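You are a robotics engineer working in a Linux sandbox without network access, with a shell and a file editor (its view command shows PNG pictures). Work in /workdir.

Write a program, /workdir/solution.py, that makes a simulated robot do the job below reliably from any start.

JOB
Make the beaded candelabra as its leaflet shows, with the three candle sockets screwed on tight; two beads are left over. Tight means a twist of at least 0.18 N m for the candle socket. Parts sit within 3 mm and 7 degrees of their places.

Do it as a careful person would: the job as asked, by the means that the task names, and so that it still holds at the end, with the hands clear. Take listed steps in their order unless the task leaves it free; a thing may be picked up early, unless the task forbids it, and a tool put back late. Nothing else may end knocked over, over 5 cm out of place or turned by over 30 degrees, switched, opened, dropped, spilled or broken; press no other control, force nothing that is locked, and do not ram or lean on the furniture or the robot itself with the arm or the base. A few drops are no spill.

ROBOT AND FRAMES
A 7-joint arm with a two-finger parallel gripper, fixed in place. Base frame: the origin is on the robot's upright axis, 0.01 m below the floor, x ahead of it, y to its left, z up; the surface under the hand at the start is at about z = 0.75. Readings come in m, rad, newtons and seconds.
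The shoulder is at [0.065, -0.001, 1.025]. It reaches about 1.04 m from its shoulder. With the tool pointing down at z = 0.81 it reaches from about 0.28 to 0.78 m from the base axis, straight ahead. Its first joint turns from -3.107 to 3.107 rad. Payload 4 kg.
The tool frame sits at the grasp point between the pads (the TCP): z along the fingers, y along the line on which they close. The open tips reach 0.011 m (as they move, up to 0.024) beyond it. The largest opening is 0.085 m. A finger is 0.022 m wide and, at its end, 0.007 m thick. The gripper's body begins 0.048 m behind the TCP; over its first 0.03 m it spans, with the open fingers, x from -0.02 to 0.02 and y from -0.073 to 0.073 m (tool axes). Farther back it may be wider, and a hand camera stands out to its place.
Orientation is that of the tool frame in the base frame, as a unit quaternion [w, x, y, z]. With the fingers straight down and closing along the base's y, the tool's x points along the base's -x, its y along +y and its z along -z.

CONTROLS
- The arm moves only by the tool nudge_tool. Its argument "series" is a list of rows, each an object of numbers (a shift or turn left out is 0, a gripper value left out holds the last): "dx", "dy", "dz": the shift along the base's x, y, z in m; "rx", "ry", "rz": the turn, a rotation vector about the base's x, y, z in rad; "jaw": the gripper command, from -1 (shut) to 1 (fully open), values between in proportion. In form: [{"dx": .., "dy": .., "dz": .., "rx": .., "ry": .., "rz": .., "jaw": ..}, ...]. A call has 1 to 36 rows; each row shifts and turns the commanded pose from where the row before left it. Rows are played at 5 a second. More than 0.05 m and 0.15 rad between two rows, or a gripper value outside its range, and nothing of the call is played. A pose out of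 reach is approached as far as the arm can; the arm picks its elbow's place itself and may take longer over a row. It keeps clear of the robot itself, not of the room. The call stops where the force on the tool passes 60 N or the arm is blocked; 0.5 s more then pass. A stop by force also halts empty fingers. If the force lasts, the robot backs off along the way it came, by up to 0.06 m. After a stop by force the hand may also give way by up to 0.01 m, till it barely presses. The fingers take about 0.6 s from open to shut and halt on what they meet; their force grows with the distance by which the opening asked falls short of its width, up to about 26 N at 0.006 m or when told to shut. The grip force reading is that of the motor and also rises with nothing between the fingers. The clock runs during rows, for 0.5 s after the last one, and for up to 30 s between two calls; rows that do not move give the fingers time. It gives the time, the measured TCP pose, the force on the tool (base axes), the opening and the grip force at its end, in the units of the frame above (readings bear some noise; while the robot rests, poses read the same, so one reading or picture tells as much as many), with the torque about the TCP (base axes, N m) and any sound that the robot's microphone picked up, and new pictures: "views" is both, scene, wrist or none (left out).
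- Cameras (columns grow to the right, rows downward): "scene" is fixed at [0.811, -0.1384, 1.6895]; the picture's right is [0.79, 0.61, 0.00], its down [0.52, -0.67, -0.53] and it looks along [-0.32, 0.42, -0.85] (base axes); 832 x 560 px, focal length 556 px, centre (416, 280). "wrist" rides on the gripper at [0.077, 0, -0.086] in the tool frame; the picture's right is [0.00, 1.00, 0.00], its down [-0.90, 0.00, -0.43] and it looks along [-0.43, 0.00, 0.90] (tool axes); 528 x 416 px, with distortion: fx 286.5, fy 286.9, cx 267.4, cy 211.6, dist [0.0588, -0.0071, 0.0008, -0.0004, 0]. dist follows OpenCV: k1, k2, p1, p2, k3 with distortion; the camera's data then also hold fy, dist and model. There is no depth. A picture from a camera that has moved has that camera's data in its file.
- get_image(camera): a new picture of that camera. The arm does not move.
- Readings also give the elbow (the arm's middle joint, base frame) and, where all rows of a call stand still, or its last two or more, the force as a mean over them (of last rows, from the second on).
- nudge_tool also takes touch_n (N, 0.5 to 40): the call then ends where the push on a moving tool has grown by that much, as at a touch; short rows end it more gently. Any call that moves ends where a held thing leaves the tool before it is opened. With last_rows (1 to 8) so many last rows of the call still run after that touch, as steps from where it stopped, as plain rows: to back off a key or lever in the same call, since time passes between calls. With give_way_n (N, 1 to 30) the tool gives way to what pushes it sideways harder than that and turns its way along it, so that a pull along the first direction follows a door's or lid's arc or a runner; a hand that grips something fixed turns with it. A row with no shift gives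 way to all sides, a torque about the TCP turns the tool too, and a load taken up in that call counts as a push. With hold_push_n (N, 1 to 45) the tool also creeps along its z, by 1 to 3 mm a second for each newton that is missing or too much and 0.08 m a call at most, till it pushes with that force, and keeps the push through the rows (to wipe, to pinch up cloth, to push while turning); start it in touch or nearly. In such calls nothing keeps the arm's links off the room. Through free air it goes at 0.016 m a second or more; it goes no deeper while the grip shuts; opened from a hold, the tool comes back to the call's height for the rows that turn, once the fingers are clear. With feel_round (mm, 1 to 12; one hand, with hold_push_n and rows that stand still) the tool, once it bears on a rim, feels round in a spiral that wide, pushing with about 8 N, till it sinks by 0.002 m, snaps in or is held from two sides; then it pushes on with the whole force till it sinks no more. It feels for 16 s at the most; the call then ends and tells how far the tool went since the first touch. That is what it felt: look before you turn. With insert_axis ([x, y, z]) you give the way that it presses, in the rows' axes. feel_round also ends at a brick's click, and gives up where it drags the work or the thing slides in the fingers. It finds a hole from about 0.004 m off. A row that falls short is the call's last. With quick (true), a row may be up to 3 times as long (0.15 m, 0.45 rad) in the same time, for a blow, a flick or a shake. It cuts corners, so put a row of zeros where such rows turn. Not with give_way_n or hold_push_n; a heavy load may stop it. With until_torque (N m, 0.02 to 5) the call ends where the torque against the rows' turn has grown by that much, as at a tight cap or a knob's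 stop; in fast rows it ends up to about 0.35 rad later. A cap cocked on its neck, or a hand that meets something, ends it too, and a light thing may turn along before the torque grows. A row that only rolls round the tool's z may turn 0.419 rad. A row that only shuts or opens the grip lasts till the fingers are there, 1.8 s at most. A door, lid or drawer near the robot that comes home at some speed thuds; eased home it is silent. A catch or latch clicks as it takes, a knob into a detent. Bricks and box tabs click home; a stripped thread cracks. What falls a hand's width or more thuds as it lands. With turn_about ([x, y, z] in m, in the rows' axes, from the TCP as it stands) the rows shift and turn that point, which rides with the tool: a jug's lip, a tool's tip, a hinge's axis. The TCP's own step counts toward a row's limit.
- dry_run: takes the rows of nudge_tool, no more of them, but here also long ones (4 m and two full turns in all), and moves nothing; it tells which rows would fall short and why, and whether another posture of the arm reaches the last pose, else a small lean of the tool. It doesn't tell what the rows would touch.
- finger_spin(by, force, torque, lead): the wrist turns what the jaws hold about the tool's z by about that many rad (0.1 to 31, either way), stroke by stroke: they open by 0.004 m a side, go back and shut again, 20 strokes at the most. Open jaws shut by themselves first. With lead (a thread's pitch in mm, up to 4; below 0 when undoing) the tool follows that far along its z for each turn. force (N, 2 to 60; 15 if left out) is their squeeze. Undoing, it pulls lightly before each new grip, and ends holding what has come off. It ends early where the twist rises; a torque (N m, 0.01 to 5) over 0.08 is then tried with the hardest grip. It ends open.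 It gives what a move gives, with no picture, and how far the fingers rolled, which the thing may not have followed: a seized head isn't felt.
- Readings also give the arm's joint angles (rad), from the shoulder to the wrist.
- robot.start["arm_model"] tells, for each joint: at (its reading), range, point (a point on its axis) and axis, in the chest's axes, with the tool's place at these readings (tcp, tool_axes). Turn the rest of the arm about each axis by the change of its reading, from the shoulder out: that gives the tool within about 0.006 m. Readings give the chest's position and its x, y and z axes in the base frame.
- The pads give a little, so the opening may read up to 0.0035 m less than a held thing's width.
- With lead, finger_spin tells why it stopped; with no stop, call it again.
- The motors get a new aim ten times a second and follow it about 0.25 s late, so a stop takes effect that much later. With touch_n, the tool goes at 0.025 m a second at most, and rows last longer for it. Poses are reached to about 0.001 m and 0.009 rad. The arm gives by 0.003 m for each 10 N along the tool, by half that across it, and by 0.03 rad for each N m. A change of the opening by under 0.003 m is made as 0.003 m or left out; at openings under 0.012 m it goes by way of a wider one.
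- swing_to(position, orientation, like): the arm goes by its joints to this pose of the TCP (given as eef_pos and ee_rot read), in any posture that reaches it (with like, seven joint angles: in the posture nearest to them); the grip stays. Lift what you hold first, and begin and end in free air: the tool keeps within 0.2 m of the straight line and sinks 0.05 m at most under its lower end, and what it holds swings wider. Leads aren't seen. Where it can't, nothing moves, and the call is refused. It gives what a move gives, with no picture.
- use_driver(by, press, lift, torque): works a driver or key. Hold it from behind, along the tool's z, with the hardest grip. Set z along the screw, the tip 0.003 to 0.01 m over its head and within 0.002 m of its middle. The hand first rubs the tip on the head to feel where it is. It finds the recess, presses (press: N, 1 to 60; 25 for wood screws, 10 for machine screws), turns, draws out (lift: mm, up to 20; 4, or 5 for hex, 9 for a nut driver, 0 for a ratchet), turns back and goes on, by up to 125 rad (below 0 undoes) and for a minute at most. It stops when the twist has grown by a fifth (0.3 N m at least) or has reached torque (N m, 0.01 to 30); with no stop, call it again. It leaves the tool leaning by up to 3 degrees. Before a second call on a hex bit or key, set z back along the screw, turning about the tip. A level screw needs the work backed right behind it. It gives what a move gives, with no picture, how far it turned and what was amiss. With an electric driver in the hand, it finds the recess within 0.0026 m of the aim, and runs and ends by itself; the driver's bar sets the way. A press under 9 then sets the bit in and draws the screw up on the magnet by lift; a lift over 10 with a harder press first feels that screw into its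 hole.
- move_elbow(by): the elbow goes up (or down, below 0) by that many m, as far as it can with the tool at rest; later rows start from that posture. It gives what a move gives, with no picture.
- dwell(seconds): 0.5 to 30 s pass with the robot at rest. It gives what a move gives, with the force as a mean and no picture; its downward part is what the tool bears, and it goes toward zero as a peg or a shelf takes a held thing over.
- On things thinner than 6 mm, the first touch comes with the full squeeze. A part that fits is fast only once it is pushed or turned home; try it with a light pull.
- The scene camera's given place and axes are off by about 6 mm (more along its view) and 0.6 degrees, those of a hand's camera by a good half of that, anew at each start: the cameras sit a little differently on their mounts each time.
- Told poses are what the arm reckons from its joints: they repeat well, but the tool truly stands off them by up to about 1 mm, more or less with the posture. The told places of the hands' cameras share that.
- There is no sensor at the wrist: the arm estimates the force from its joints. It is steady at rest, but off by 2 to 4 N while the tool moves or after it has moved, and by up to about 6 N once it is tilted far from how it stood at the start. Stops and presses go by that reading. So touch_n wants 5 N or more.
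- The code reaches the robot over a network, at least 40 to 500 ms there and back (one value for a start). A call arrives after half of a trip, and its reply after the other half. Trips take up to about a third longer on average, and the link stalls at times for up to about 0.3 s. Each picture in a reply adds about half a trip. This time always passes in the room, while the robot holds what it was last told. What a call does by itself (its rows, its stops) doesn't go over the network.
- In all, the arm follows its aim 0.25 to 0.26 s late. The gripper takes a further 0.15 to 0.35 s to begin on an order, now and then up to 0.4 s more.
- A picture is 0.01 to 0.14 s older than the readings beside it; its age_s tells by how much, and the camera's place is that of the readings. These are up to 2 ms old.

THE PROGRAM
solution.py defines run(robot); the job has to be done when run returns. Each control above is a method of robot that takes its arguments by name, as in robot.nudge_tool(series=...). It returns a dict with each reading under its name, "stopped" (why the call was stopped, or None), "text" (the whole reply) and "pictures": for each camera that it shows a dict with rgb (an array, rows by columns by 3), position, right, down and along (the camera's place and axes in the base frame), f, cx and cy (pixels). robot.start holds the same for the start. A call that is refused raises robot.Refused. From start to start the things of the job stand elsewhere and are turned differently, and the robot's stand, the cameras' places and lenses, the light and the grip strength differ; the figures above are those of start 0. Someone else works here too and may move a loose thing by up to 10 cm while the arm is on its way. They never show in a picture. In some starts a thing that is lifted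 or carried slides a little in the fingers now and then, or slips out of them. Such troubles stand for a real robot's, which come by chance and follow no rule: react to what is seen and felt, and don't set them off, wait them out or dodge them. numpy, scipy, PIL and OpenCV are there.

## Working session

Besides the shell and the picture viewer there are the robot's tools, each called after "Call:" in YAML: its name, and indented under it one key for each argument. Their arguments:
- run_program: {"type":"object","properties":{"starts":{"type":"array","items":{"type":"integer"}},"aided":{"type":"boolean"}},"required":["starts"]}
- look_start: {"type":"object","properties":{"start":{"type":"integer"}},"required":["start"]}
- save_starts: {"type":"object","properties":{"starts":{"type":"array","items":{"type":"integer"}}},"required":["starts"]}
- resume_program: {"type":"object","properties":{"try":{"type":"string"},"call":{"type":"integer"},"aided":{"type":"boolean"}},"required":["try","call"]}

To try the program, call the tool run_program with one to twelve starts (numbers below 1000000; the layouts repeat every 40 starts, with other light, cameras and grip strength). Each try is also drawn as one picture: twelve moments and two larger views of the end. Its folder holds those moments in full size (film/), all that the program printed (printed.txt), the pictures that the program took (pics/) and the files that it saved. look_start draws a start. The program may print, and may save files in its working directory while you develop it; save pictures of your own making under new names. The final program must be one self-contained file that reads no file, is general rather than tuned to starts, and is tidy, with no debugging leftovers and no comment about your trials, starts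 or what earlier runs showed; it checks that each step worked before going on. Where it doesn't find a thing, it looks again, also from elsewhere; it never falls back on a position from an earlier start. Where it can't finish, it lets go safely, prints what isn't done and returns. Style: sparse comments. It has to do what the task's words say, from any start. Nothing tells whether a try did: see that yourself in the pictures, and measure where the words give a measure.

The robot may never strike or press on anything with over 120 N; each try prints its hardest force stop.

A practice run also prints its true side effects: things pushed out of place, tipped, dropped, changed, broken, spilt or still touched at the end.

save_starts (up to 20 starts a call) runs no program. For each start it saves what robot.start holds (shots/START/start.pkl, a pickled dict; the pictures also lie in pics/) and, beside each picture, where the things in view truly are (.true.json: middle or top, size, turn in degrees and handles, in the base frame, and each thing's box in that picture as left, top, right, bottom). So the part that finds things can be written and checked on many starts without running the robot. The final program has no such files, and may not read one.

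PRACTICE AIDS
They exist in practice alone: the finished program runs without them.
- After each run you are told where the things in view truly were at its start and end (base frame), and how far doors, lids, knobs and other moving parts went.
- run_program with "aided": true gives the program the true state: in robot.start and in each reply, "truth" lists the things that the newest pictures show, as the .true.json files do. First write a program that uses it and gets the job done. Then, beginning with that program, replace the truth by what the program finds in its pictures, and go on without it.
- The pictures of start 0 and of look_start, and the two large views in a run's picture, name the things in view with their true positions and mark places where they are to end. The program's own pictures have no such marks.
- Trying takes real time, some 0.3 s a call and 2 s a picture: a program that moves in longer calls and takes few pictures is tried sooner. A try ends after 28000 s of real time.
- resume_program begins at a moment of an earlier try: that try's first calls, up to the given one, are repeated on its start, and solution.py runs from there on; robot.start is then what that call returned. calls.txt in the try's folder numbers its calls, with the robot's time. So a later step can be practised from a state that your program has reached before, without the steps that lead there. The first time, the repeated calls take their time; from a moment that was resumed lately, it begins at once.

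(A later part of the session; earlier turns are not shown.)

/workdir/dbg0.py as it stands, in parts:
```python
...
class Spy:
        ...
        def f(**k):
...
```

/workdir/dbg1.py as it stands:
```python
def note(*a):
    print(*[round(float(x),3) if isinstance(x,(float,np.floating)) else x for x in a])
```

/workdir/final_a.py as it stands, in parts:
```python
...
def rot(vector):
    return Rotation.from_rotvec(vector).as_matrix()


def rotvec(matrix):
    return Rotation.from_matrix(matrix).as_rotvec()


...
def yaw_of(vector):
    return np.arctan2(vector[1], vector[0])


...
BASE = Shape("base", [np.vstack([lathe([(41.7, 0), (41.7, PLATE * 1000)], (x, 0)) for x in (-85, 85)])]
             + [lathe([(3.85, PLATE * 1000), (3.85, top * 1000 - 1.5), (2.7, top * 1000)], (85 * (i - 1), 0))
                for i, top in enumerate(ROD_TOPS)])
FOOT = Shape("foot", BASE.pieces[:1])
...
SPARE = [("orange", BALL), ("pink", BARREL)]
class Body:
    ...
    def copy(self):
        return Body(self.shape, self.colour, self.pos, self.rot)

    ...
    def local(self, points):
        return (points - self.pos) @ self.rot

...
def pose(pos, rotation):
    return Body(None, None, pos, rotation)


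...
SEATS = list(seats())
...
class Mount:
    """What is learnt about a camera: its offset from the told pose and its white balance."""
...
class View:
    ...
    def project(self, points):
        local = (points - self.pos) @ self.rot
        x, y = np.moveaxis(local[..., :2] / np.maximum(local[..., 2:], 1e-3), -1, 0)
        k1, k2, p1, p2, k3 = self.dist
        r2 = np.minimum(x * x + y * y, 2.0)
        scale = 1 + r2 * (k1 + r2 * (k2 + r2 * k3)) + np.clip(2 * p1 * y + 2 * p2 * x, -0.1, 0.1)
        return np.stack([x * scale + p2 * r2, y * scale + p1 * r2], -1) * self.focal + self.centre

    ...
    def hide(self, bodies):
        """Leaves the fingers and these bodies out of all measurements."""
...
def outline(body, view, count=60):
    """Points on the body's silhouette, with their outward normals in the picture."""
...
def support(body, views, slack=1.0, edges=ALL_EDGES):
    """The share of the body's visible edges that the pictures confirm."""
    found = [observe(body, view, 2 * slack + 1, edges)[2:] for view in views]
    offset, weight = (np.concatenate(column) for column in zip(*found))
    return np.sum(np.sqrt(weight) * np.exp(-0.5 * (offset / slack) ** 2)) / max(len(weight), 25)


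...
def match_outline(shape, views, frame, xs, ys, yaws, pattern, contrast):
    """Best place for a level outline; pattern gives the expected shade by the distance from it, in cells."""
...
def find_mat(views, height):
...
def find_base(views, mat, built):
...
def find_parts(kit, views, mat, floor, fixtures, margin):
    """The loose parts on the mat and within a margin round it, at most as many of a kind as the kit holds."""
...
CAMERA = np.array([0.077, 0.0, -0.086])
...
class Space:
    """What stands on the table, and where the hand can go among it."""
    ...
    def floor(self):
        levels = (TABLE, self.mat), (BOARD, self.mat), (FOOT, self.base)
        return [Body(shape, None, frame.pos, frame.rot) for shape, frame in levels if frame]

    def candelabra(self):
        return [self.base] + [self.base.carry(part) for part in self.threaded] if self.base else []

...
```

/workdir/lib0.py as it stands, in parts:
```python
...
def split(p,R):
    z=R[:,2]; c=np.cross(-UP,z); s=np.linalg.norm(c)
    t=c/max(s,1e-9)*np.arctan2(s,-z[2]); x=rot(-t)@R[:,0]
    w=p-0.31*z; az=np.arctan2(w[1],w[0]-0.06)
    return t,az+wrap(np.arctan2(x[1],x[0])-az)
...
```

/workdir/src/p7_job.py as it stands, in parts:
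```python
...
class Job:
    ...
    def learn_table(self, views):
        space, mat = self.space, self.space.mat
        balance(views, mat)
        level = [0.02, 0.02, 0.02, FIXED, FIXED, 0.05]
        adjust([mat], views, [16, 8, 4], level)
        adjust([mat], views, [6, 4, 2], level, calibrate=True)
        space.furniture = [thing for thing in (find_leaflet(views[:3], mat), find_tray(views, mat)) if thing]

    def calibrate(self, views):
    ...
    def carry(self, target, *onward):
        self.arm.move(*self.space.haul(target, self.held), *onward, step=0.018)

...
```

```bash
cd /workdir && export OMP_NUM_THREADS=1 OPENBLAS_NUM_THREADS=1 && cat > rp.py <<'EOF'
import glob,json,sys
exec(''.join(open(f).read() for f in sorted(glob.glob('/workdir/src/p*.py'))+['/workdir/dbg0.py','/workdir/dbg1.py']))
CR=rot(rotvec(np.column_stack([[0,1,0],[-.903,0,-.4296],[-.4296,0,.903]])))
def load(f,mount,width=.085):
    p=json.load(open(f[:-3]+'json')); p['rgb']=cv2.imread(f)[...,::-1].copy()
    if 'scene' in f: return View(p,Mount())
    R=rot(rotvec(np.column_stack([p[k] for k in ('right','down','along')])))@CR.T
    return View(p,mount,pose(p['position']-R@CAMERA,R),width)
def begin(d):
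    F=sorted(glob.glob(d+'/pics/*_wrist.png'),key=lambda f:int(f.split('/')[-1].split('_')[0])); m=Mount()
    S=glob.glob(d+'/pics/*_scene.png')[0]
    mat=find_mat([load(S,m),load(F[1],m)],.75)
    V=[load(f,m) for f in F[2:14]]
    job=Job.__new__(Job); sp=job.space=Space.__new__(Space); sp.mat=mat; sp.base=None; sp.threaded=[]; job.arm=type('A',(),{'mount':m})
    job.learn_table(V); sp.base=find_base(V,mat,[])
    for v in V: v.hide([])
    sp.loose=find_parts(Counter([s.kind for s in SEATS]+SPARE),V,mat,sp.floor(),sp.furniture+sp.candelabra(),.12); job.calibrate(V)
    return F,m,sp
EOF
cat > t33.py <<'EOF'
exec(open('rp.py').read())
F,m,sp=begin('runs/031_start2044'); mat=sp.mat
V=[load(f,m) for f in F[-36:-24]]
s,g=match_outline(BASE,V,mat,np.arange(-0.36,0.36,0.003),np.arange(-0.2,0.24,0.003),np.arange(-1.56,1.57,0.04),dark_inside,0.02)
print('guess',s,mat.local(g.pos),yaw_of(mat.rot.T@g.rot[:,0]))
find_base(V,mat,SEATS[:10])
for v in V: v.hide([sp.base.carry(p) for p in SEATS[:10]])
foot=Body(FOOT,'dark',sp.base.pos,sp.base.rot); print('true',support(foot,V),[round(support(foot,[v]),2) for v in V])
T=[]
for v in V:
    im=v.rgb[...,::-1].copy()
    for b,c in ((foot,(0,255,0)),(Body(FOOT,'dark',g.pos,g.rot),(0,0,255))):
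        for p in v.project(outline(b,v)[0])[::2]: cv2.circle(im,tuple(int(x) for x in np.clip(p,-99,999)),1,c,-1)
    T.append(cv2.resize(im,None,fx=.6,fy=.6,interpolation=cv2.INTER_AREA))
cv2.imwrite('v/a.png',np.vstack([np.hstack(T[i:i+4]) for i in (0,4,8)]))
EOF
python t33.py 2>&1 | grep -v "^    " | cut -c1-200
```

```text
mat 0.598 [0.48  0.336 0.75 ]
leaflet 0.501 [ 0.008  0.221 -0.01 ] -0.145
tray 0.4 [ 0.544  0.206 -0.   ] [0. 0. 0.]
base [0.08 0.23 0.23 0.87 0.87 0.87 0.87 0.87 0.87] [0.    0.045 0.001]
calibrated [ 0.592 -2.086  0.48  -0.846  0.941 -1.179] [0.495 0.332 0.741] [0.528 0.363 0.741]
guess 0.3592964839611446 [ 0.192 -0.119 -0.   ] 0.08000000000000128
base [0.15 0.15 0.08 0.15 0.15 0.09 0.1  0.1  0.07] [ 0.198 -0.12   0.   ]
true 0.842597153303423 [0.94, 0.95, 0.93, 0.0, 0.61, 0.91, 0.77, 0.95, 0.4, 0.65, 0.62, 0.97]
```

View /workdir/v/a.png

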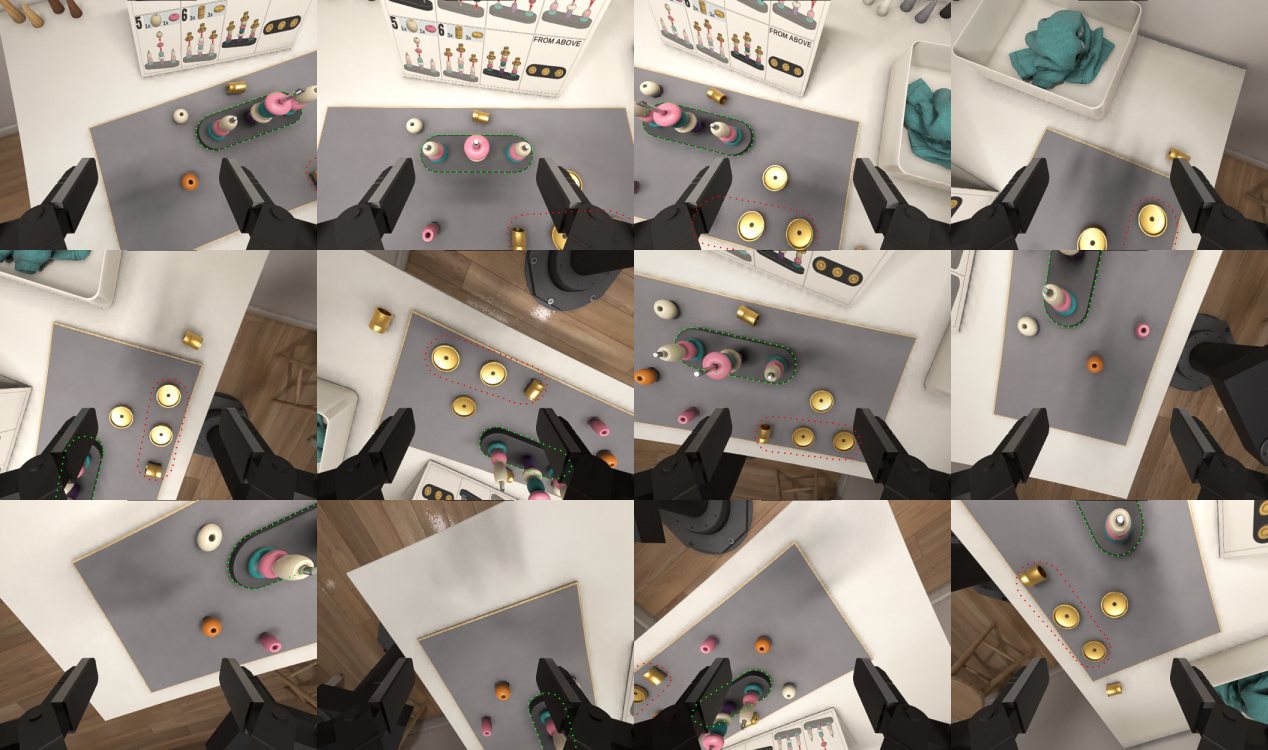

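```bash
cd /workdir && cat src/p5_find.py && cat t33.py && cat rp.py && cat fin.py && wc -l src/*.py solution.py
```

```text
# ---------------------------------------------------------------- finding things

FIXED = 1e-6


def plane(frame, xs, ys, z=0.0):
    """Grid of points in a body's frame, indexed by x and y."""
    return frame.world(np.stack(np.broadcast_arrays(xs[:, None], ys[None], z), -1))


def brightness(view, points):
    """Log brightness at the points, and whether they are in sight."""
    px = view.project(points)
    return np.log(sample(view.image, px)[..., 0] + 12), view.sees(px)


def match_outline(shape, views, frame, xs, ys, yaws, pattern, contrast):
    """Best place for a level outline; pattern gives the expected shade by the distance from it, in cells."""
    cell = xs[1] - xs[0]
    middle, half = shape.bounds[0]
    points = plane(frame, xs, ys, middle[2] + half[2])
    field, count = 0, 0
    for view in views:
        light, seen = brightness(view, points)
        slope = np.array(np.gradient(ndimage.gaussian_filter(light, 0.8)))
        seen = ndimage.binary_erosion(seen, iterations=2)
        field, count = field + seen * slope / (norm(slope, axis=0) + contrast), count + seen
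    field = field / np.maximum(count, 1)
    sinks = -np.gradient(field[0], axis=0) - np.gradient(field[1], axis=1)
    reach = int(norm(half[:2]) / cell) + 5
    x, y = np.mgrid[-reach:reach + 1, -reach:reach + 1] * cell
    best = -1.0, None
    for yaw in yaws:
        c, s = np.cos(yaw), np.sin(yaw)
        template = pattern(shape.plan_distance(c * x + s * y, c * y - s * x) / cell)
        score = cv2.filter2D(sinks, -1, template, borderType=cv2.BORDER_CONSTANT)
        score /= norm(np.gradient(template), axis=0).sum()
        if score.max() > best[0]:
            i, j = np.unravel_index(score.argmax(), score.shape)
            best = score.max(), frame.carry(Body(shape, "dark", [xs[i], ys[j], 0], rot(yaw * UP)))
    return best


def dark_inside(cells):
    return np.tanh(cells) - 1


def bright_line(cells):
    return np.exp(-0.5 * cells ** 2)


def find_mat(views, height):
    grid = np.arange(-1.2, 1.2, 0.012)
    score, mat = match_outline(MAT, views, pose(height * UP, np.eye(3)), grid, grid, np.arange(0, np.pi, 0.04),
                               dark_inside, 0.06)
    if mat.pos @ mat.rot[:, 1] < 0:
        mat.rot = rot(np.pi * UP) @ mat.rot
    note("mat", score, mat.pos)
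    return mat if score > 0.2 else None


def find_base(views, mat, built):
    guess = match_outline(BASE, views, mat, np.arange(-0.36, 0.36, 0.003), np.arange(-0.2, 0.24, 0.003),
                          np.arange(-1.56, 1.57, 0.04), dark_inside, 0.02)[1]
    for view in views:
        view.hide([guess.carry(part) for part in built])
    trials = [guess.carry(Body(FOOT, "dark", [0, y, 0], rot(yaw * UP)))
              for y, yaw in product((-0.012, 0, 0.012), (-0.14, 0, 0.14))]
    for foot in trials:
        adjust([foot], views, [12, 8, 5, 3, 2], [0.01, 0.01, 0.0003, FIXED, FIXED, 0.1])
    foot = max(trials, key=lambda trial: support(trial, views))
    note("base", np.array([support(t, views) for t in trials]).round(2), mat.local(foot.pos))
    return Body(BASE, "dark", foot.pos, foot.rot) if support(foot, views) > 0.35 else None


def find_tray(views, mat):
    score, tray = match_outline(TRAY, views, mat, np.arange(0.38, 0.85, 0.002), np.arange(-0.25, 0.55, 0.002),
                                np.arange(-0.3, 0.31, 0.02), bright_line, 0.01)
    note("tray", score, mat.local(tray.pos), rotvec(mat.rot.T @ tray.rot))
    return tray if score > 0.08 else None


def find_leaflet(views, mat):
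    """The leaning plane on which the print looks the same from all sides."""
    cell = 0.003
    xs, heights = np.arange(-0.4, 0.4, cell), np.arange(0.01, 0.2, cell)

    def trial(y, yaw, blur):
        frame = mat.carry(Body(LEAFLET, None, [0, y, -MAT_THICKNESS], rot(yaw * UP) @ rot([-LEAFLET_LEAN, 0, 0])))
        points = plane(pose(frame.pos, frame.rot[:, [0, 2, 1]]), xs, heights)
        prints = []
        for light, seen in (brightness(view, points) for view in views):
            detail = cv2.GaussianBlur(light, (0, 0), blur) - cv2.GaussianBlur(light, (0, 0), 2 * blur)
            prints.append(np.tanh(detail / 0.08) * ndimage.minimum_filter(seen, int(6 * blur)))
        agreement = (np.sum(prints, 0) ** 2 - np.sum(np.square(prints), 0)).mean(1)
        return agreement.mean(), y, yaw, frame, agreement

    def search(ys, yaws, blur):
        return max((trial(y, yaw, blur) for y in ys for yaw in yaws), key=lambda found: found[0])

    _, y, yaw, _, _ = search(np.arange(0.15, 0.36, 0.015), np.arange(-0.4, 0.41, 0.08), 2.0)
    score, _, _, leaflet, agreement = search(y + np.arange(-4, 5) * 0.003, yaw + np.arange(-4, 5) * 0.015, 0.7)
    printed = np.minimum(ndimage.maximum_filter(agreement, 5), score)
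    window = ndimage.gaussian_filter(ndimage.uniform_filter(printed, int(0.42 / cell), mode="constant"), 3)
    leaflet.pos = leaflet.world([xs[window.argmax()], 0, 0])
    note("leaflet", score, mat.local(leaflet.pos), yaw_of(mat.rot.T @ leaflet.rot[:, 0]))
    return leaflet if score > 0.05 else None


def balance(views, mat):
    """Sets the camera's white balance so that the mat comes out grey."""
    points = plane(mat, np.linspace(-0.33, 0.33, 60), np.linspace(-0.13, 0.13, 24))
    colours = np.vstack([sample(view.rgb, view.project(points))[view.sees(view.project(points))] + 1.0
                         for view in views])
    views[0].mount.gain = 1 / np.median(colours / colours.mean(1, keepdims=True), 0).astype(np.float32)
    for view in views:
        view.refresh()


def ground(floor, points):
    """Height of the highest level surface under the points."""
    return np.max([(level.pos[2] + level.shape.points[:, 2].max()) * (level.plan_distance(points) < 0)
                   for level in floor], 0)


def tilt(body):
    return np.arccos(np.clip(body.axis[2], -1, 1))


def resting(shape, colour, place, axis, floor):
    body = Body(shape, colour, place, rot(arc(UP, axis)))
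    body.pos[2] += ground(floor, body.pos) - body.world(shape.points)[:, 2].min()
    return body


def ball_axis(ball, views):
    """The direction in which a ball shows its dark bore."""
    index = np.arange(400) + 0.5
    axes = np.column_stack([np.cos(2.4 * index), np.sin(2.4 * index), index / np.sqrt(400 ** 2 - index ** 2)])
    axes /= norm(axes, axis=1)[:, None]
    frames = Rotation.from_rotvec([arc(UP, axis) for axis in axes]).as_matrix()
    spots = np.einsum("aij,pj->api", frames, lathe([(2, 15), (7.5, 15.5)], count=8))
    total, count = 0, 0.5
    for view in views:
        for end in (-1, 1):
            light, seen = brightness(view, ball.pos + end * spots)
            seen = seen.all(1) & (end * axes @ unit(view.pos - ball.pos) > 0.4)
            total = total + seen * np.tanh((light[:, 8:] - light[:, :8]) / 0.4).mean(1)
            count = count + seen
    return axes[np.argmax(total / count)]


def hollowness(socket, views):
    """How much the socket's top looks like its cup, whose inside is redder than its rim."""
    total, count = 0.0, 0.05
    points = socket.world(lathe([(7, 18.5), (12, 18.5)], count=16))
    for view in views:
        px, facing = view.project(points), unit(view.pos - points[0]) @ socket.axis - 0.3
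        if facing > 0 and view.sees(px).all():
            red, green, _ = sample(view.rgb, px).T + 8.0
            inner, rim = np.median(np.log(red / green).reshape(2, -1), 1)
            total, count = total + facing * (inner - rim - 0.1), count + facing
    return total / count


def flipped(body):
    return Body(body.shape, body.colour, body.pos, body.rot * [1, -1, -1])


def attitudes(shape):
    lying = [heading(yaw) for yaw in np.arange(6) * np.pi / 6]
    leaning = [unit(UP + 0.4 * heading(yaw)) for yaw in np.arange(4) * np.pi / 2]
    return {BALL: [UP], SAUCER: [UP], BARREL: [UP] + lying, SOCKET: [UP] + lying, PAN: [UP] + leaning}[shape]


def refine(body, views, floor):
    """Fits a part's pose; one that can only be standing flat is set exactly upright."""
    adjust([body], views, [4, 2], [0.004, 0.004, 0.004, 0.15, 0.15, 0.15])
    if body.colour != "gold" and body.axis[2] < 0:
        body.rot = body.rot * [1, -1, -1]
    at_edge = any(-0.002 < level.plan_distance(body.pos) < body.shape.radius for level in floor)
    if tilt(body) < (0.06 if at_edge else 0.2):
        body.rot = np.eye(3)
        adjust([body], views, [3, 2], [0.004, 0.004, 0.002, FIXED, FIXED, FIXED])
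    return body


def recognise(shape, colour, place, views, floor):
    """The pose of such a part near this place that agrees best with the views."""
    scale = np.median([view.focal[0] / norm(view.pos - place) for view in views]) / 1000
    trials = [resting(shape, colour, place, axis, floor) for axis in attitudes(shape)]
    for body in trials:
        turn = FIXED if shape is BALL else 0.15
        adjust([body], views, [9 * scale, 5 * scale, 3 * scale], [0.01, 0.01, 0.004, turn, turn, 0.3], edges=OUTLINE)
    body = max(trials, key=lambda trial: support(trial, views, 1.2 * scale, OUTLINE))
    if shape is SOCKET:
        return refine(max(body, flipped(body), key=lambda trial: hollowness(trial, views)), views, floor)
    if shape is BALL:
        other = Body(shape, colour, body.pos, rot(arc(UP, ball_axis(body, views))))
    elif shape is PAN:
        other = flipped(body)
    else:
        return refine(body, views, floor)
    margin = support(refine(other, views, floor), views) - support(refine(body, views, floor), views)
    return other if margin > 0.08 else body


def find_parts(kit, views, mat, floor, fixtures, margin):
    """The loose parts on the mat and within a margin round it, at most as many of a kind as the kit holds."""
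    cell = 0.003
    points = plane(mat, np.arange(-MAT_HALF[0] - margin, MAT_HALF[0] + margin, cell),
                   np.arange(-MAT_HALF[1] - 0.06, MAT_HALF[1] + margin, cell))
    points[..., 2] = ground(floor, points) + 0.011
    pixels = [view.project(points) for view in views]
    seen = [view.sees(px) for view, px in zip(views, pixels)]
    open_floor = (np.min([fixture.distance(points) for fixture in fixtures], 0) > 0.005) & (sum(seen) > 1)
    apart = np.hypot(*np.mgrid[-14:15, -14:15]) * cell
    found = []
    for colour, shape in kit:
        share = sum(sample(view.tint(colour), px) * sight for view, px, sight in zip(views, pixels, seen))
        radius = max(shape.radius, 0.016)
        disc, ring = apart < radius, abs(apart - radius - 0.008) < 0.004
        response = cv2.filter2D(share / np.maximum(sum(seen), 2), -1, disc / disc.sum() - ring / ring.sum())
        peaks = (response == ndimage.maximum_filter(response, 9)) & (response > 0.2)
        for place in points[peaks & ndimage.binary_erosion(open_floor)]:
            body = recognise(shape, colour, place, [v for v in views if v.sees(v.project(place[None]))[0]], floor)
            found.append((support(body, views), body))
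    parts, left = [], Counter(kit)
    for score, body in sorted(found, key=lambda pair: -pair[0]):
        if all(norm(body.pos - part.pos) > max(body.shape.radius, part.shape.radius, 0.024) for part in parts):
            if 0.35 < score < 0.6 or (score > 0.35 and (tilt(body) > 0 or not left[body.colour, body.shape])): note("   ", body, score, mat.local(body.pos), body.axis, left[body.colour, body.shape])
            if score > 0.4 and left[body.colour, body.shape]:
                left[body.colour, body.shape] -= 1
                parts.append(body)
    return parts


def presence(part, view):
    """How much of the part's place shows its colour; 1 where the view can't tell."""
    px = view.project(part.world(0.7 * part.shape.points[::7]))
    if norm(view.pos - part.pos) > 0.3 or not view.sees(px).all():
        return 1.0
    return sample(view.tint("gleam" if part.colour == "gold" else part.colour), px).mean()


def seat_gap(seat, top, views):
    """How far above its seat such a part is seen on the rod, or None if it isn't there."""
    edges = HOLE if seat.shape is SOCKET else OUTLINE
    trials = [shifted(seat, gap * UP) for gap in np.arange(0, top - seat.pos[2] + seat.shape.height / 2, 0.005)]
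    for part in trials:
        adjust([part], views, [4, 2], [1e-4, 1e-4, 0.003, FIXED, FIXED, FIXED], edges=edges)
    scores = [support(part, views, 1.5, edges) for part in trials]
    note("gap", seat, max(scores), (trials[np.argmax(scores)].pos - seat.pos) * 1000)
    return trials[np.argmax(scores)].pos[2] - seat.pos[2] if max(scores) > 0.5 else None


def sits_true(held, view):
    """Whether a part still lies in the fingers as it was taken."""
    part = view.tool.carry(held)
    aside = unit(np.cross(part.pos - view.pos, view.tool.rot[:, 1]))
    freedom = np.diag(np.repeat([1e-4, 0.05], 3) ** 2)
    freedom[:3, :3] += 0.003 ** 2 * np.outer(aside, aside)
    adjust([part], [view], [5, 3, 2], freedom)
    now = view.tool.relative(part)
    note("in hand", (now.pos - held.pos) * 1000, angle(now.axis, held.axis), support(part, [view], 1.5))
    return norm(now.pos - held.pos) < 0.0015 and angle(now.axis, held.axis) < 0.11 and support(part, [view], 1.5) > 0.35


exec(open('rp.py').read())
F,m,sp=begin('runs/031_start2044'); mat=sp.mat
V=[load(f,m) for f in F[-36:-24]]
s,g=match_outline(BASE,V,mat,np.arange(-0.36,0.36,0.003),np.arange(-0.2,0.24,0.003),np.arange(-1.56,1.57,0.04),dark_inside,0.02)
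print('guess',s,mat.local(g.pos),yaw_of(mat.rot.T@g.rot[:,0]))
find_base(V,mat,SEATS[:10])
for v in V: v.hide([sp.base.carry(p) for p in SEATS[:10]])
foot=Body(FOOT,'dark',sp.base.pos,sp.base.rot); print('true',support(foot,V),[round(support(foot,[v]),2) for v in V])
T=[]
for v in V:
    im=v.rgb[...,::-1].copy()
    for b,c in ((foot,(0,255,0)),(Body(FOOT,'dark',g.pos,g.rot),(0,0,255))):
        for p in v.project(outline(b,v)[0])[::2]: cv2.circle(im,tuple(int(x) for x in np.clip(p,-99,999)),1,c,-1)
    T.append(cv2.resize(im,None,fx=.6,fy=.6,interpolation=cv2.INTER_AREA))
cv2.imwrite('v/a.png',np.vstack([np.hstack(T[i:i+4]) for i in (0,4,8)]))
import glob,json,sys
exec(''.join(open(f).read() for f in sorted(glob.glob('/workdir/src/p*.py'))+['/workdir/dbg0.py','/workdir/dbg1.py']))
CR=rot(rotvec(np.column_stack([[0,1,0],[-.903,0,-.4296],[-.4296,0,.903]])))
def load(f,mount,width=.085):
    p=json.load(open(f[:-3]+'json')); p['rgb']=cv2.imread(f)[...,::-1].copy()
    if 'scene' in f: return View(p,Mount())
    R=rot(rotvec(np.column_stack([p[k] for k in ('right','down','along')])))@CR.T
    return View(p,mount,pose(p['position']-R@CAMERA,R),width)
def begin(d):
    F=sorted(glob.glob(d+'/pics/*_wrist.png'),key=lambda f:int(f.split('/')[-1].split('_')[0])); m=Mount()
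    S=glob.glob(d+'/pics/*_scene.png')[0]
    mat=find_mat([load(S,m),load(F[1],m)],.75)
    V=[load(f,m) for f in F[2:14]]
    job=Job.__new__(Job); sp=job.space=Space.__new__(Space); sp.mat=mat; sp.base=None; sp.threaded=[]; job.arm=type('A',(),{'mount':m})
    job.learn_table(V); sp.base=find_base(V,mat,[])
    for v in V: v.hide([])
    sp.loose=find_parts(Counter([s.kind for s in SEATS]+SPARE),V,mat,sp.floor(),sp.furniture+sp.candelabra(),.12); job.calibrate(V)
    return F,m,sp
import glob,re
s=''.join(open(f).read() for f in sorted(glob.glob('src/p*.py')))
L=[l for l in s.split('\n') if 'note(' not in l and not re.match(r'\s*(before = (space\.base|part)\.copy\(\)|err = )',l)]
s='\n'.join(L).replace('touched = arm.feel','arm.feel')
s=re.sub(r'\n+(# -{20,})',r'\n\n\n\1',s)
compile(s,'solution.py','exec'); open('solution.py','w').write(s)
print(len(s.split('\n')),'lines; longest',max(map(len,s.split('\n'))))
import ast,collections
names=collections.Counter(re.findall(r'[A-Za-z_]\w*',s))
for n in ast.walk(ast.parse(s)):
    for x in ([n.name] if isinstance(n,(ast.FunctionDef,ast.ClassDef)) else [n.id] if isinstance(n,ast.Name) and isinstance(n.ctx,ast.Store) else [n.attr] if isinstance(n,ast.Attribute) and isinstance(n.ctx,ast.Store) else [a.name for a in n.names] if isinstance(n,ast.ImportFrom) else []):
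        if names[x]==1: print('unused',x)
    51 src/p1_geom.py
   153 src/p2_model.py
   219 src/p3_vision.py
   191 src/p4_arm.py
   268 src/p5_find.py
   254 src/p6_plan.py
   448 src/p7_job.py
  1565 solution.py
  3149 total
```

```bash
cd /workdir && grep -n "match_outline\|find_base" src/*.py && cat ed.py
```

```text
src/p5_find.py:17:def match_outline(shape, views, frame, xs, ys, yaws, pattern, contrast):
src/p5_find.py:54:    score, mat = match_outline(MAT, views, pose(height * UP, np.eye(3)), grid, grid, np.arange(0, np.pi, 0.04),
src/p5_find.py:62:def find_base(views, mat, built):
src/p5_find.py:63:    guess = match_outline(BASE, views, mat, np.arange(-0.36, 0.36, 0.003), np.arange(-0.2, 0.24, 0.003),
src/p5_find.py:77:    score, tray = match_outline(TRAY, views, mat, np.arange(0.38, 0.85, 0.002), np.arange(-0.25, 0.55, 0.002),
src/p7_job.py:115:            base = find_base(views, space.mat, space.threaded)
def sub(f,*pairs):
    s=open(f).read()
    for a,b in zip(pairs[::2],pairs[1::2]):
        assert a in s,(f,a); s=s.replace(a,b)
    open(f,'w').write(s)
def span(f,a,b,new):
    s=open(f).read(); i=s.index(a); j=s.index(b,i) if b else len(s); open(f,'w').write(s[:i]+new+s[j:])
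P1,P2,P3,P4,P5,P6,P7=['/workdir/src/'+n+'.py' for n in 'p1_geom p2_model p3_vision p4_arm p5_find p6_plan p7_job'.split()]
```

```bash
cd /workdir && cat src/p7_job.py
```

```text
# ---------------------------------------------------------------- the job

TABLE_HEIGHT, THREAD_PITCH, SEATED, ATTEMPTS = 0.75, 1.25, 0.003, 8
PALM, ROD_GRIP = 0.043, 0.015

# twists in N m: the socket is down, it is as tight as asked, it needs no more
SNUG, TIGHT, FIRM = 0.15, 0.18, 0.4

# offsets in mm, in the tool's x and y, at which a bore is tried on its rod
SEARCH = [(0, 0), (1.1, 0), (-1.1, 0), (0, 1.1), (0, -1.1), (2.2, 0), (-2.2, 0)]

# tool poses over the mat: x, y, z, yaw and pitch; the first three face the leaflet
TOUR = [(-0.24, 0.0, 0.3, -0.35, 0.7), (0.0, 0.0, 0.3, 0.0, 0.7), (0.24, 0.0, 0.3, 0.25, 0.7),
        (0.34, 0.0, 0.26, -1.2, 0.65), (0.35, -0.07, 0.28, -1.3, 0.2), (0.24, -0.17, 0.25, -2.7, 0.0),
        (0.12, 0.06, 0.29, 0.2, 0.2), (-0.17, -0.07, 0.28, -1.3, 0.2), (-0.25, 0.06, 0.23, -0.4, 0.0),
        (-0.42, -0.01, 0.23, 1.2, 0.0), (-0.32, -0.1, 0.27, 2.5, 0.0), (0.17, -0.01, 0.26, 1.1, 0.0)]


class Impossible(Exception):
    pass


class Job:
    def __init__(self, robot):
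        self.robot, self.arm, self.space = robot, Arm(robot), None
        self.held, self.origin, self.grip = None, None, None
        self.done, self.attempt, self.slips = 0, 0, 0
        self.spares, self.doubtful = {}, set()

    # ---- moving about

    def travel(self, target):
        self.arm.unwind(self.space.mat.pos[2] + 0.33)
        self.arm.move(*self.space.route(target, self.arm.width), target)

    def open_to(self, opening):
        if abs(self.arm.width - opening) > 0.002:
            self.arm.grip(opening)

    def view(self):
        view = self.arm.view()
        view.hide(self.space.candelabra()[1:])
        return view

    def look_from(self, tool):
        self.travel(tool)
        return self.view()

    def back_off(self):
        self.arm.move(shifted(self.arm.aim, -HOVER * self.arm.aim.axis), step=0.016)

    def rod_tip(self, rod):
        return self.space.base.world([ROD_PITCH * (rod - 1), 0, ROD_TOPS[rod]])

    def rod_yaw(self, rod):
        """A turn of the hand that keeps both its fingers and its camera off the other rods."""
        bearing, square = yaw_of(self.rod_tip(rod) - self.arm.shoulder), yaw_of(self.space.base.rot[:, 0])
        return min(square + np.pi / 4 + np.arange(4) * np.pi / 2, key=lambda yaw: abs(wrap(yaw - bearing)))

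    # ---- getting to know the table

    def locate_mat(self):
        arm = self.arm
        views = [View(self.robot.start["pictures"]["scene"], Mount()), arm.view()]
        arm.rise_to(TABLE_HEIGHT + 0.36)
        for bearing in (0.6, 0.0, -0.6, 1.2, None):
            mat = find_mat(views, TABLE_HEIGHT)
            if mat:
                self.space = Space(arm, mat)
                return
            if bearing is not None:
                arm.move(pose(0.48 * heading(bearing) + arm.aim.pos * UP, downward(bearing, 0.5)))
                views.append(arm.view())
        raise Impossible("the mat is not to be seen")

    def tour(self, round_number):
        mat, views = self.space.mat, []
        sway = np.sin(2.4 * round_number)
        for x, y, z, yaw, pitch in TOUR:
            place = mat.world([x * (1 + 0.4 * abs(sway)), y - 0.03 * abs(sway), z])
            tool = self.space.within_reach(pose(place, downward(yaw_of(mat.rot[:, 1]) + yaw + 0.3 * sway, pitch)))
            if tool:
                self.travel(tool)
                self.open_to(FULL_OPEN)
                views.append(self.arm.view())
        return views

    def learn_table(self, views):
        space, mat = self.space, self.space.mat
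        balance(views, mat)
        level = [0.02, 0.02, 0.02, FIXED, FIXED, 0.05]
        adjust([mat], views, [16, 8, 4], level)
        adjust([mat], views, [6, 4, 2], level, calibrate=True)
        space.furniture = [thing for thing in (find_leaflet(views[:3], mat), find_tray(views, mat)) if thing]

    def calibrate(self, views):
        space = self.space
        for view in views:
            view.hide([])
        beads = [part for part in space.loose if standing(part) and part.colour != "gold"]
        adjust(beads + [space.base, space.mat], views, [3, 2, 2], [0.003] * 3 + [FIXED, FIXED, 0.02], calibrate=True)
        space.mat.pos[2] = np.median([bead.pos[2] - bead.shape.height / 2 for bead in beads] + [space.base.pos[2]])
        note("calibrated", self.arm.mount.offset * 1000, space.mat.pos, space.base.pos)

    def survey(self):
        """Looks the table over, from other places each time, until all parts are found.

        Gives how far above its seat the next part is, if it is on its rod already."""
        space, views, gap = self.space, [], None
        first = space.base is None
        for round_number in range(3):
            views = self.tour(round_number) + views[:len(TOUR)]
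            if first:
                self.learn_table(views)
            base = find_base(views, space.mat, space.threaded)
            if base is None:
                continue
            space.base = base
            if not first and self.done < len(STEPS):
                gap = self.gap_in(self.sight_rods())
                space.threaded = SEATS[:self.done] + ([] if gap is None else [shifted(SEATS[self.done], gap * UP)])
            kit = Counter([seat.kind for seat in SEATS[len(space.threaded):]] + SPARE)
            for view in views:
                view.hide(space.candelabra()[1:])
            space.loose = find_parts(kit, views, space.mat, space.floor(), space.furniture + space.candelabra(),
                                     0.12 + 0.1 * round_number)
            if first:
                self.calibrate(views)
            if len(space.loose) == sum(kit.values()) and not (first and len(space.furniture) < 2):
                break
        if base is None:
            raise Impossible("the base is not to be seen")
        if not self.slips:
            self.spares |= {part.kind: part.copy() for part in space.loose if part.kind in SPARE and standing(part)}
        if first:
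            self.sight_rods()
        return gap

    def sight_rods(self):
        """Measures the base from over each rod, with the hand turned both ways so that its errors cancel."""
        space, views = self.space, []
        for side, rod in zip((1, 1, 1, -1, -1, -1), (2, 1, 0, 0, 1, 2)):
            place = self.rod_tip(rod) + (ROD_TOPS[1] - ROD_TOPS[rod] + 0.07) * UP
            tool = space.within_reach(pose(place, downward(self.rod_yaw(1) + side * np.pi / 2)))
            views += [self.look_from(tool)] if tool else []
        before = space.base.copy()
        adjust([space.base], views, [6, 3, 2], [0.003, 0.003, 0.001, FIXED, FIXED, 0.02])
        note("sighted", (space.base.pos - before.pos) * 1000, [round(support(space.base, [v]), 2) for v in views])
        if not views or support(space.base, views) < 0.4:
            raise Trouble("the base is no longer where it was")
        return views

    # ---- picking

    def inspect(self, part):
        """Takes a close look at both ends of a part that doesn't stand upright."""
        side = heading(yaw_of(part.axis))
        views = [self.look_from(self.space.outlook(part.pos, unit(end * side - UP))) for end in (1, -1)]
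        self.confirm(part, views)
        return views

    def confirm(self, part, views):
        """Brings the part's pose up to date, and makes sure that it and its neighbours are still there."""
        seen = recognise(part.shape, part.colour, part.pos, views, self.space.floor())
        note("confirm", part, (seen.pos - part.pos) * 1000, seen.axis, [round(support(seen, [v], 1.5), 2) for v in views])
        if min(support(seen, views, 1.5), support(seen, views[-1:], 1.5)) < 0.3:
            raise Trouble(f"the {part} is no longer where it was")
        if part.colour != "gold" and not standing(seen) and seen.axis @ part.axis < 0:
            seen = flipped(seen)
        part.pos, part.rot = seen.pos, rot(arc(part.axis, seen.axis)) @ part.rot
        for other in self.space.loose:
            if presence(other, views[-1]) < 0.3: note("presence", other, presence(other, views[-1]))
            if self.attempt < 2 and other is not part and presence(other, views[-1]) < 0.05:
                raise Trouble(f"the {other} is no longer where it was")

    def close_on(self, part, tool, width):
        arm = self.arm
        arm.move(shifted(tool, -0.04 * tool.axis), step=0.012)
        if arm.feel(arm.corrected(tool), 0.005, touch=8) and norm(arm.tool.pos - tool.pos) > 0.002:
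            raise Trouble(f"the fingers met something on the way to the {part}")
        opening = arm.width
        arm.grip(0)
        if abs(arm.width - width + 0.001) > 0.004:
            arm.grip(opening)
            raise Trouble(f"the fingers did not close on the {part}")

    def pick(self, part, grip, views):
        """Checks the part's place from above the grip and takes it; False if it needs a new plan."""
        arm, planned = self.arm, part.copy()
        hover = shifted(grip.tool, -HOVER * grip.tool.axis)
        if not views:
            views = [self.look_from(self.space.outlook(part.pos, (part.pos - hover.world(CAMERA)) * [-1, -1, 1]))]
        self.open_to(min(grip.opening, arm.width))
        self.travel(hover)
        self.open_to(grip.opening)
        self.confirm(part, views + [self.view()])
        shift = part.pos - planned.pos
        if norm(shift) > 0.004 or angle(part.axis, planned.axis) > 0.15:
            return False
        self.close_on(part, shifted(grip.tool, shift * [1, 1, 0.5]), grip.width)
        if grip.rest is None:
            before = part.copy()
            adjust([part], [self.view()], [6, 3, 2], [0.002, 0.002, FIXED, FIXED, FIXED, FIXED])
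            note("closed", (arm.tool.local(part.pos)) * 1000, arm.tool.local(before.pos) * 1000)
        self.held, self.origin, self.grip = arm.tool.relative(part), part, grip._replace(tool=arm.tool)
        self.held.pos[1] = 0
        self.space.loose.remove(part)
        return True

    def carry(self, target, *onward):
        self.arm.move(*self.space.haul(target, self.held), *onward, step=0.018)

    def set_down(self, rest):
        arm = self.arm
        tool = rest.carry(self.held.relative(pose(np.zeros(3), np.eye(3))))
        self.carry(shifted(tool, SKIM * UP))
        arm.feel(arm.corrected(shifted(tool, -0.001 * UP)), 0.002)
        arm.grip(self.grip.opening)
        self.held = None
        if tilt(rest) < 0.1 or rest.shape in (PAN, SAUCER):
            rest = resting(rest.shape, rest.colour, rest.pos, UP, self.space.floor())
        self.space.loose.append(rest)
        self.back_off()
        return rest

    def handle(self, part, direct=True):
        """Takes a part, and sets it down again unless the grip can thread it; gives it as it is then."""
        space = self.space
        views = [] if standing(part) else self.inspect(part)
        grip = space.plan(part, direct) or space.awkward_plan(part)
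        if grip is None:
            raise Trouble(f"the {part} cannot be reached")
        note("plan", part, space.mat.local(part.pos), grip.tool.axis, grip.opening, grip.room, grip.rest and (space.mat.local(grip.rest.pos), round(tilt(grip.rest), 2)))
        return self.set_down(grip.rest) if self.pick(part, grip, views) and grip.rest else part

    def fetch(self, kind):
        """Ends holding such a part from above, with its bore along the tool."""
        space = self.space
        parts = sorted((part for part in space.loose if part.kind == kind), key=lambda part: norm(part.pos[:2]))
        if not parts:
            raise Impossible(f"no {kind[0]} {kind[1].name} is to be seen")
        part = next((part for part in parts[:-1] if space.plan(part)), parts[-1])
        for _ in range(8):
            part = self.handle(part)
            if self.held:
                return
        raise Trouble(f"the {part} would not stand upright")

    def bring_forward(self):
        for part in list(self.space.loose):
            if self.attempt < 3 and part.kind not in SPARE and self.space.gets_shut_in(part):
                self.handle(part, direct=False)

    def free_hand(self):
        """Puts back whatever is held and lifts the hand clear."""
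        arm = self.arm
        if self.held:
            arm.grip(0)
            if arm.width > self.grip.width - 0.006:
                self.set_down(self.origin)
            else:
                self.held, self.slips = None, self.slips + 1
                arm.grip(0.02)
        arm.rise_to(min(arm.aim.pos[2] + HOVER, self.space.mat.pos[2] + CRUISE + 0.02))

    # ---- building

    def gap_in(self, views):
        base, seat = self.space.base, SEATS[self.done]
        for view in views:
            view.hide([base.carry(part) for part in SEATS[:self.done] if part.pos[0] != seat.pos[0]])
        return seat_gap(base.carry(seat), self.rod_tip(STEPS[self.done][0])[2], views)

    def check_seat(self):
        """Makes sure that the next part has come down to its place, from all sides if one look leaves doubt."""
        def seated(views):
            gap = self.gap_in(views)
            return gap is not None and -2 * SEATED < gap < SEATED

        if SEATS[self.done].shape is SOCKET or not seated([self.arm.view()]):
            self.open_to(FULL_OPEN)
            if not seated(self.sight_rods()):
                raise Trouble(f"the {SEATS[self.done]} is not in its place")

    def over_rod(self, rod, gap):
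        """The tool pose that holds the part upright with the mouth of its bore this far over the rod."""
        rotation = downward(self.rod_yaw(rod))
        rotation = rot(arc(rotation @ self.held.axis, UP)) @ rotation
        mouth = self.held.world([0, 0, -self.held.shape.height / 2])
        return pose(self.rod_tip(rod) + gap * UP - rotation @ mouth, rotation)

    def check_aim(self, rod):
        """Makes sure that neither the held part nor the base has shifted."""
        view, base = self.arm.view(), self.space.base.copy()
        if self.arm.width < self.grip.width - 0.006 or (self.attempt < 3 and not sits_true(self.held, view)):
            raise Trouble(f"the {self.held} has slid in the fingers")
        view.hide(self.space.candelabra()[1:] + [view.tool.carry(self.held)])
        adjust([base], [view], [6, 3, 2], [0.003, 0.003, FIXED, FIXED, FIXED, 0.02])
        shift = base.world(self.space.base.local(self.rod_tip(rod))) - self.rod_tip(rod)
        note("rod", shift * 1000, support(base, [view], 1.5))
        if norm(shift) > 0.004 or support(base, [view], 1.5) < 0.3:
            raise Trouble("the base is no longer where it was")

    def enter(self, rod):
        """Brings the bore onto the rod, trying round about where it meets the tip."""
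        arm, level = self.arm, self.over_rod(rod, 0)
        for dx, dy in SEARCH:
            arm.move(arm.corrected(shifted(level, level.rot @ [dx, dy, -3] / 1000)), step=0.007)
            err = level.local(arm.tool.pos) * 1000
            touched = arm.feel(shifted(arm.aim, -0.012 * UP), 0.0016)
            note("enter", (dx, dy), touched, err, (level.pos[2] - arm.tool.pos[2]) * 1000)
            if arm.tool.pos[2] < level.pos[2] - 0.0035:
                return
            arm.rise_to(level.pos[2] + 0.012, step=0.005)
        raise Trouble(f"the {self.held} would not go on its rod")

    def take_on_rod(self, rod, gap):
        """Grips the next part where it has stuck on its rod."""
        part = shifted(self.space.base.carry(SEATS[self.done]), gap * UP)
        tool = pose(part.pos + ROD_GRIP * UP, downward(self.rod_yaw(rod)))
        if tool.pos[2] < self.rod_tip(rod)[2] - PALM:
            raise Trouble(f"the {part} is stuck out of the fingers' reach")
        self.travel(pose(self.rod_tip(rod) + 0.07 * UP, tool.rot))
        self.open_to(2 * part.shape.radius + 0.012)
        self.close_on(part, tool, 2 * part.shape.radius)
        if part.shape is SOCKET and gap > SEATED:
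            self.arm.spin(by=-12, lead=-THREAD_PITCH, torque=2 * FIRM)
            self.arm.grip(0)
            self.arm.feel(shifted(self.arm.aim, -0.012 * UP), 0.0016)

    def slide_on(self, rod, shape, way):
        """Leads a part down its rod as far as the palm allows, and lets it go."""
        arm = self.arm
        lowest = max(arm.tool.pos[2] - way + 0.001, self.rod_tip(rod)[2] - PALM)
        for touch in (8, 12):
            if arm.tool.pos[2] > lowest + 0.003:
                arm.feel(shifted(arm.aim, (lowest - arm.tool.pos[2]) * UP), 0.005, touch)
        arm.grip(2 * shape.radius + 0.011)
        self.held = None

    def tighten(self):
        """Turns the socket on in small steps with the hardest grip; gives the most twist that it withstood."""
        arm, height = self.arm, self.arm.aim.pos[2]
        place = np.r_[arm.aim.pos[:2], self.space.base.world(SEATS[self.done].pos)[2] + ROD_GRIP]
        arm.move(*[pose(place, downward(yaw_of(place - arm.shoulder) + turn)) for turn in (0, 1.4)])
        idle = np.mean([arm.twist() for _ in range(22)][-10:])
        arm.grip(0)
        twists, most = [], 0
        while len(twists) < 60 and most < FIRM:
            twists.append(arm.twist() - idle)
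            most = max(most, sum(twists[-10:]) / 10)
        arm.grip(2 * SOCKET.radius + 0.011)
        arm.rise_to(height)
        return most

    def screw_on(self, rod):
        """Runs the socket down its thread and tightens it, several times over if the fingers slip on it."""
        self.held, twists = None, []
        self.doubtful.discard(rod)
        for _ in range(8):
            if self.arm.spin(by=20, lead=THREAD_PITCH, torque=SNUG):
                twists.append(self.tighten())
                note("twists", np.array(twists))
                if twists[-1] >= FIRM or (len(twists) > 2 and min(twists[-2:]) > TIGHT):
                    return
        self.doubtful.add(rod)

    def mount_next(self):
        (rod, colour, shape), space = STEPS[self.done], self.space
        gap = None
        if self.attempt or not self.done:
            gap = self.survey()
            self.bring_forward()
        if gap is None:
            self.fetch((colour, shape))
            self.carry(self.over_rod(rod, 0.03), self.over_rod(rod, 0.015))
            self.check_aim(rod)
            self.enter(rod)
            gap = (self.arm.tool.world(self.held.pos) - space.base.world(SEATS[self.done].pos))[2]
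        elif shape is SOCKET or gap > SEATED:
            self.take_on_rod(rod, gap)
        else:
            return
        space.threaded = SEATS[:self.done + 1]
        if shape is SOCKET:
            self.screw_on(rod)
        else:
            self.slide_on(rod, shape, gap)
        self.arm.rise_to(self.rod_tip(rod)[2] + 0.08)
        self.check_seat()

    def restore_spares(self):
        """Stands a left-over bead back in its place if a falling part has upset it."""
        space = self.space
        if self.attempt:
            self.survey()
        for part in list(space.loose):
            home = self.spares.get(part.kind)
            if home and (tilt(part) > 0.4 or norm(part.pos - home.pos) > 0.04):
                self.fetch(part.kind)
                rest = self.set_down(next(space.rests(self.origin, self.grip, 0, [home.pos]), self.origin))
                self.inspect(rest)
                if not standing(rest):
                    raise Trouble(f"the {rest} fell over")

    def persist(self, step):
        for self.attempt in range(ATTEMPTS):
            try:
                if self.attempt:
                    self.free_hand()
                return step()
            except Trouble as trouble:
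                print(f"Trying again: {trouble}")
        raise Impossible("a step failed again and again")

    def build(self):
        self.locate_mat()
        while self.done < len(STEPS):
            note("=====", STEPS[self.done][0], SEATS[self.done])
            self.persist(self.mount_next)
            self.done += 1
        self.persist(self.restore_spares)

    def stand_clear(self):
        arm = self.arm
        with suppress(Trouble):
            self.free_hand()
        with suppress(Trouble):
            if self.held:
                arm.feel(shifted(arm.aim, (self.space.mat.pos[2] - arm.aim.pos[2]) * UP), 0.005)
                arm.grip(self.grip.opening)
            arm.rise_to(self.space.mat.pos[2] + CRUISE + 0.04)


def run(robot):
    job = Job(robot)
    try:
        job.build()
        print("The candelabra is built.")
    except (Impossible, Trouble) as reason:
        left = [f"{colour} {shape.name} on rod {rod + 1}" for rod, colour, shape in STEPS[job.done:]]
        print(f"Stopped: {reason}. Not done: {', '.join(left) or 'putting a left-over bead back'}.")
    for rod in job.doubtful:
        print(f"Not sure: the fingers slipped on the socket on rod {rod + 1} before it took {TIGHT} N m.")
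    if job.space:
        job.stand_clear()
```

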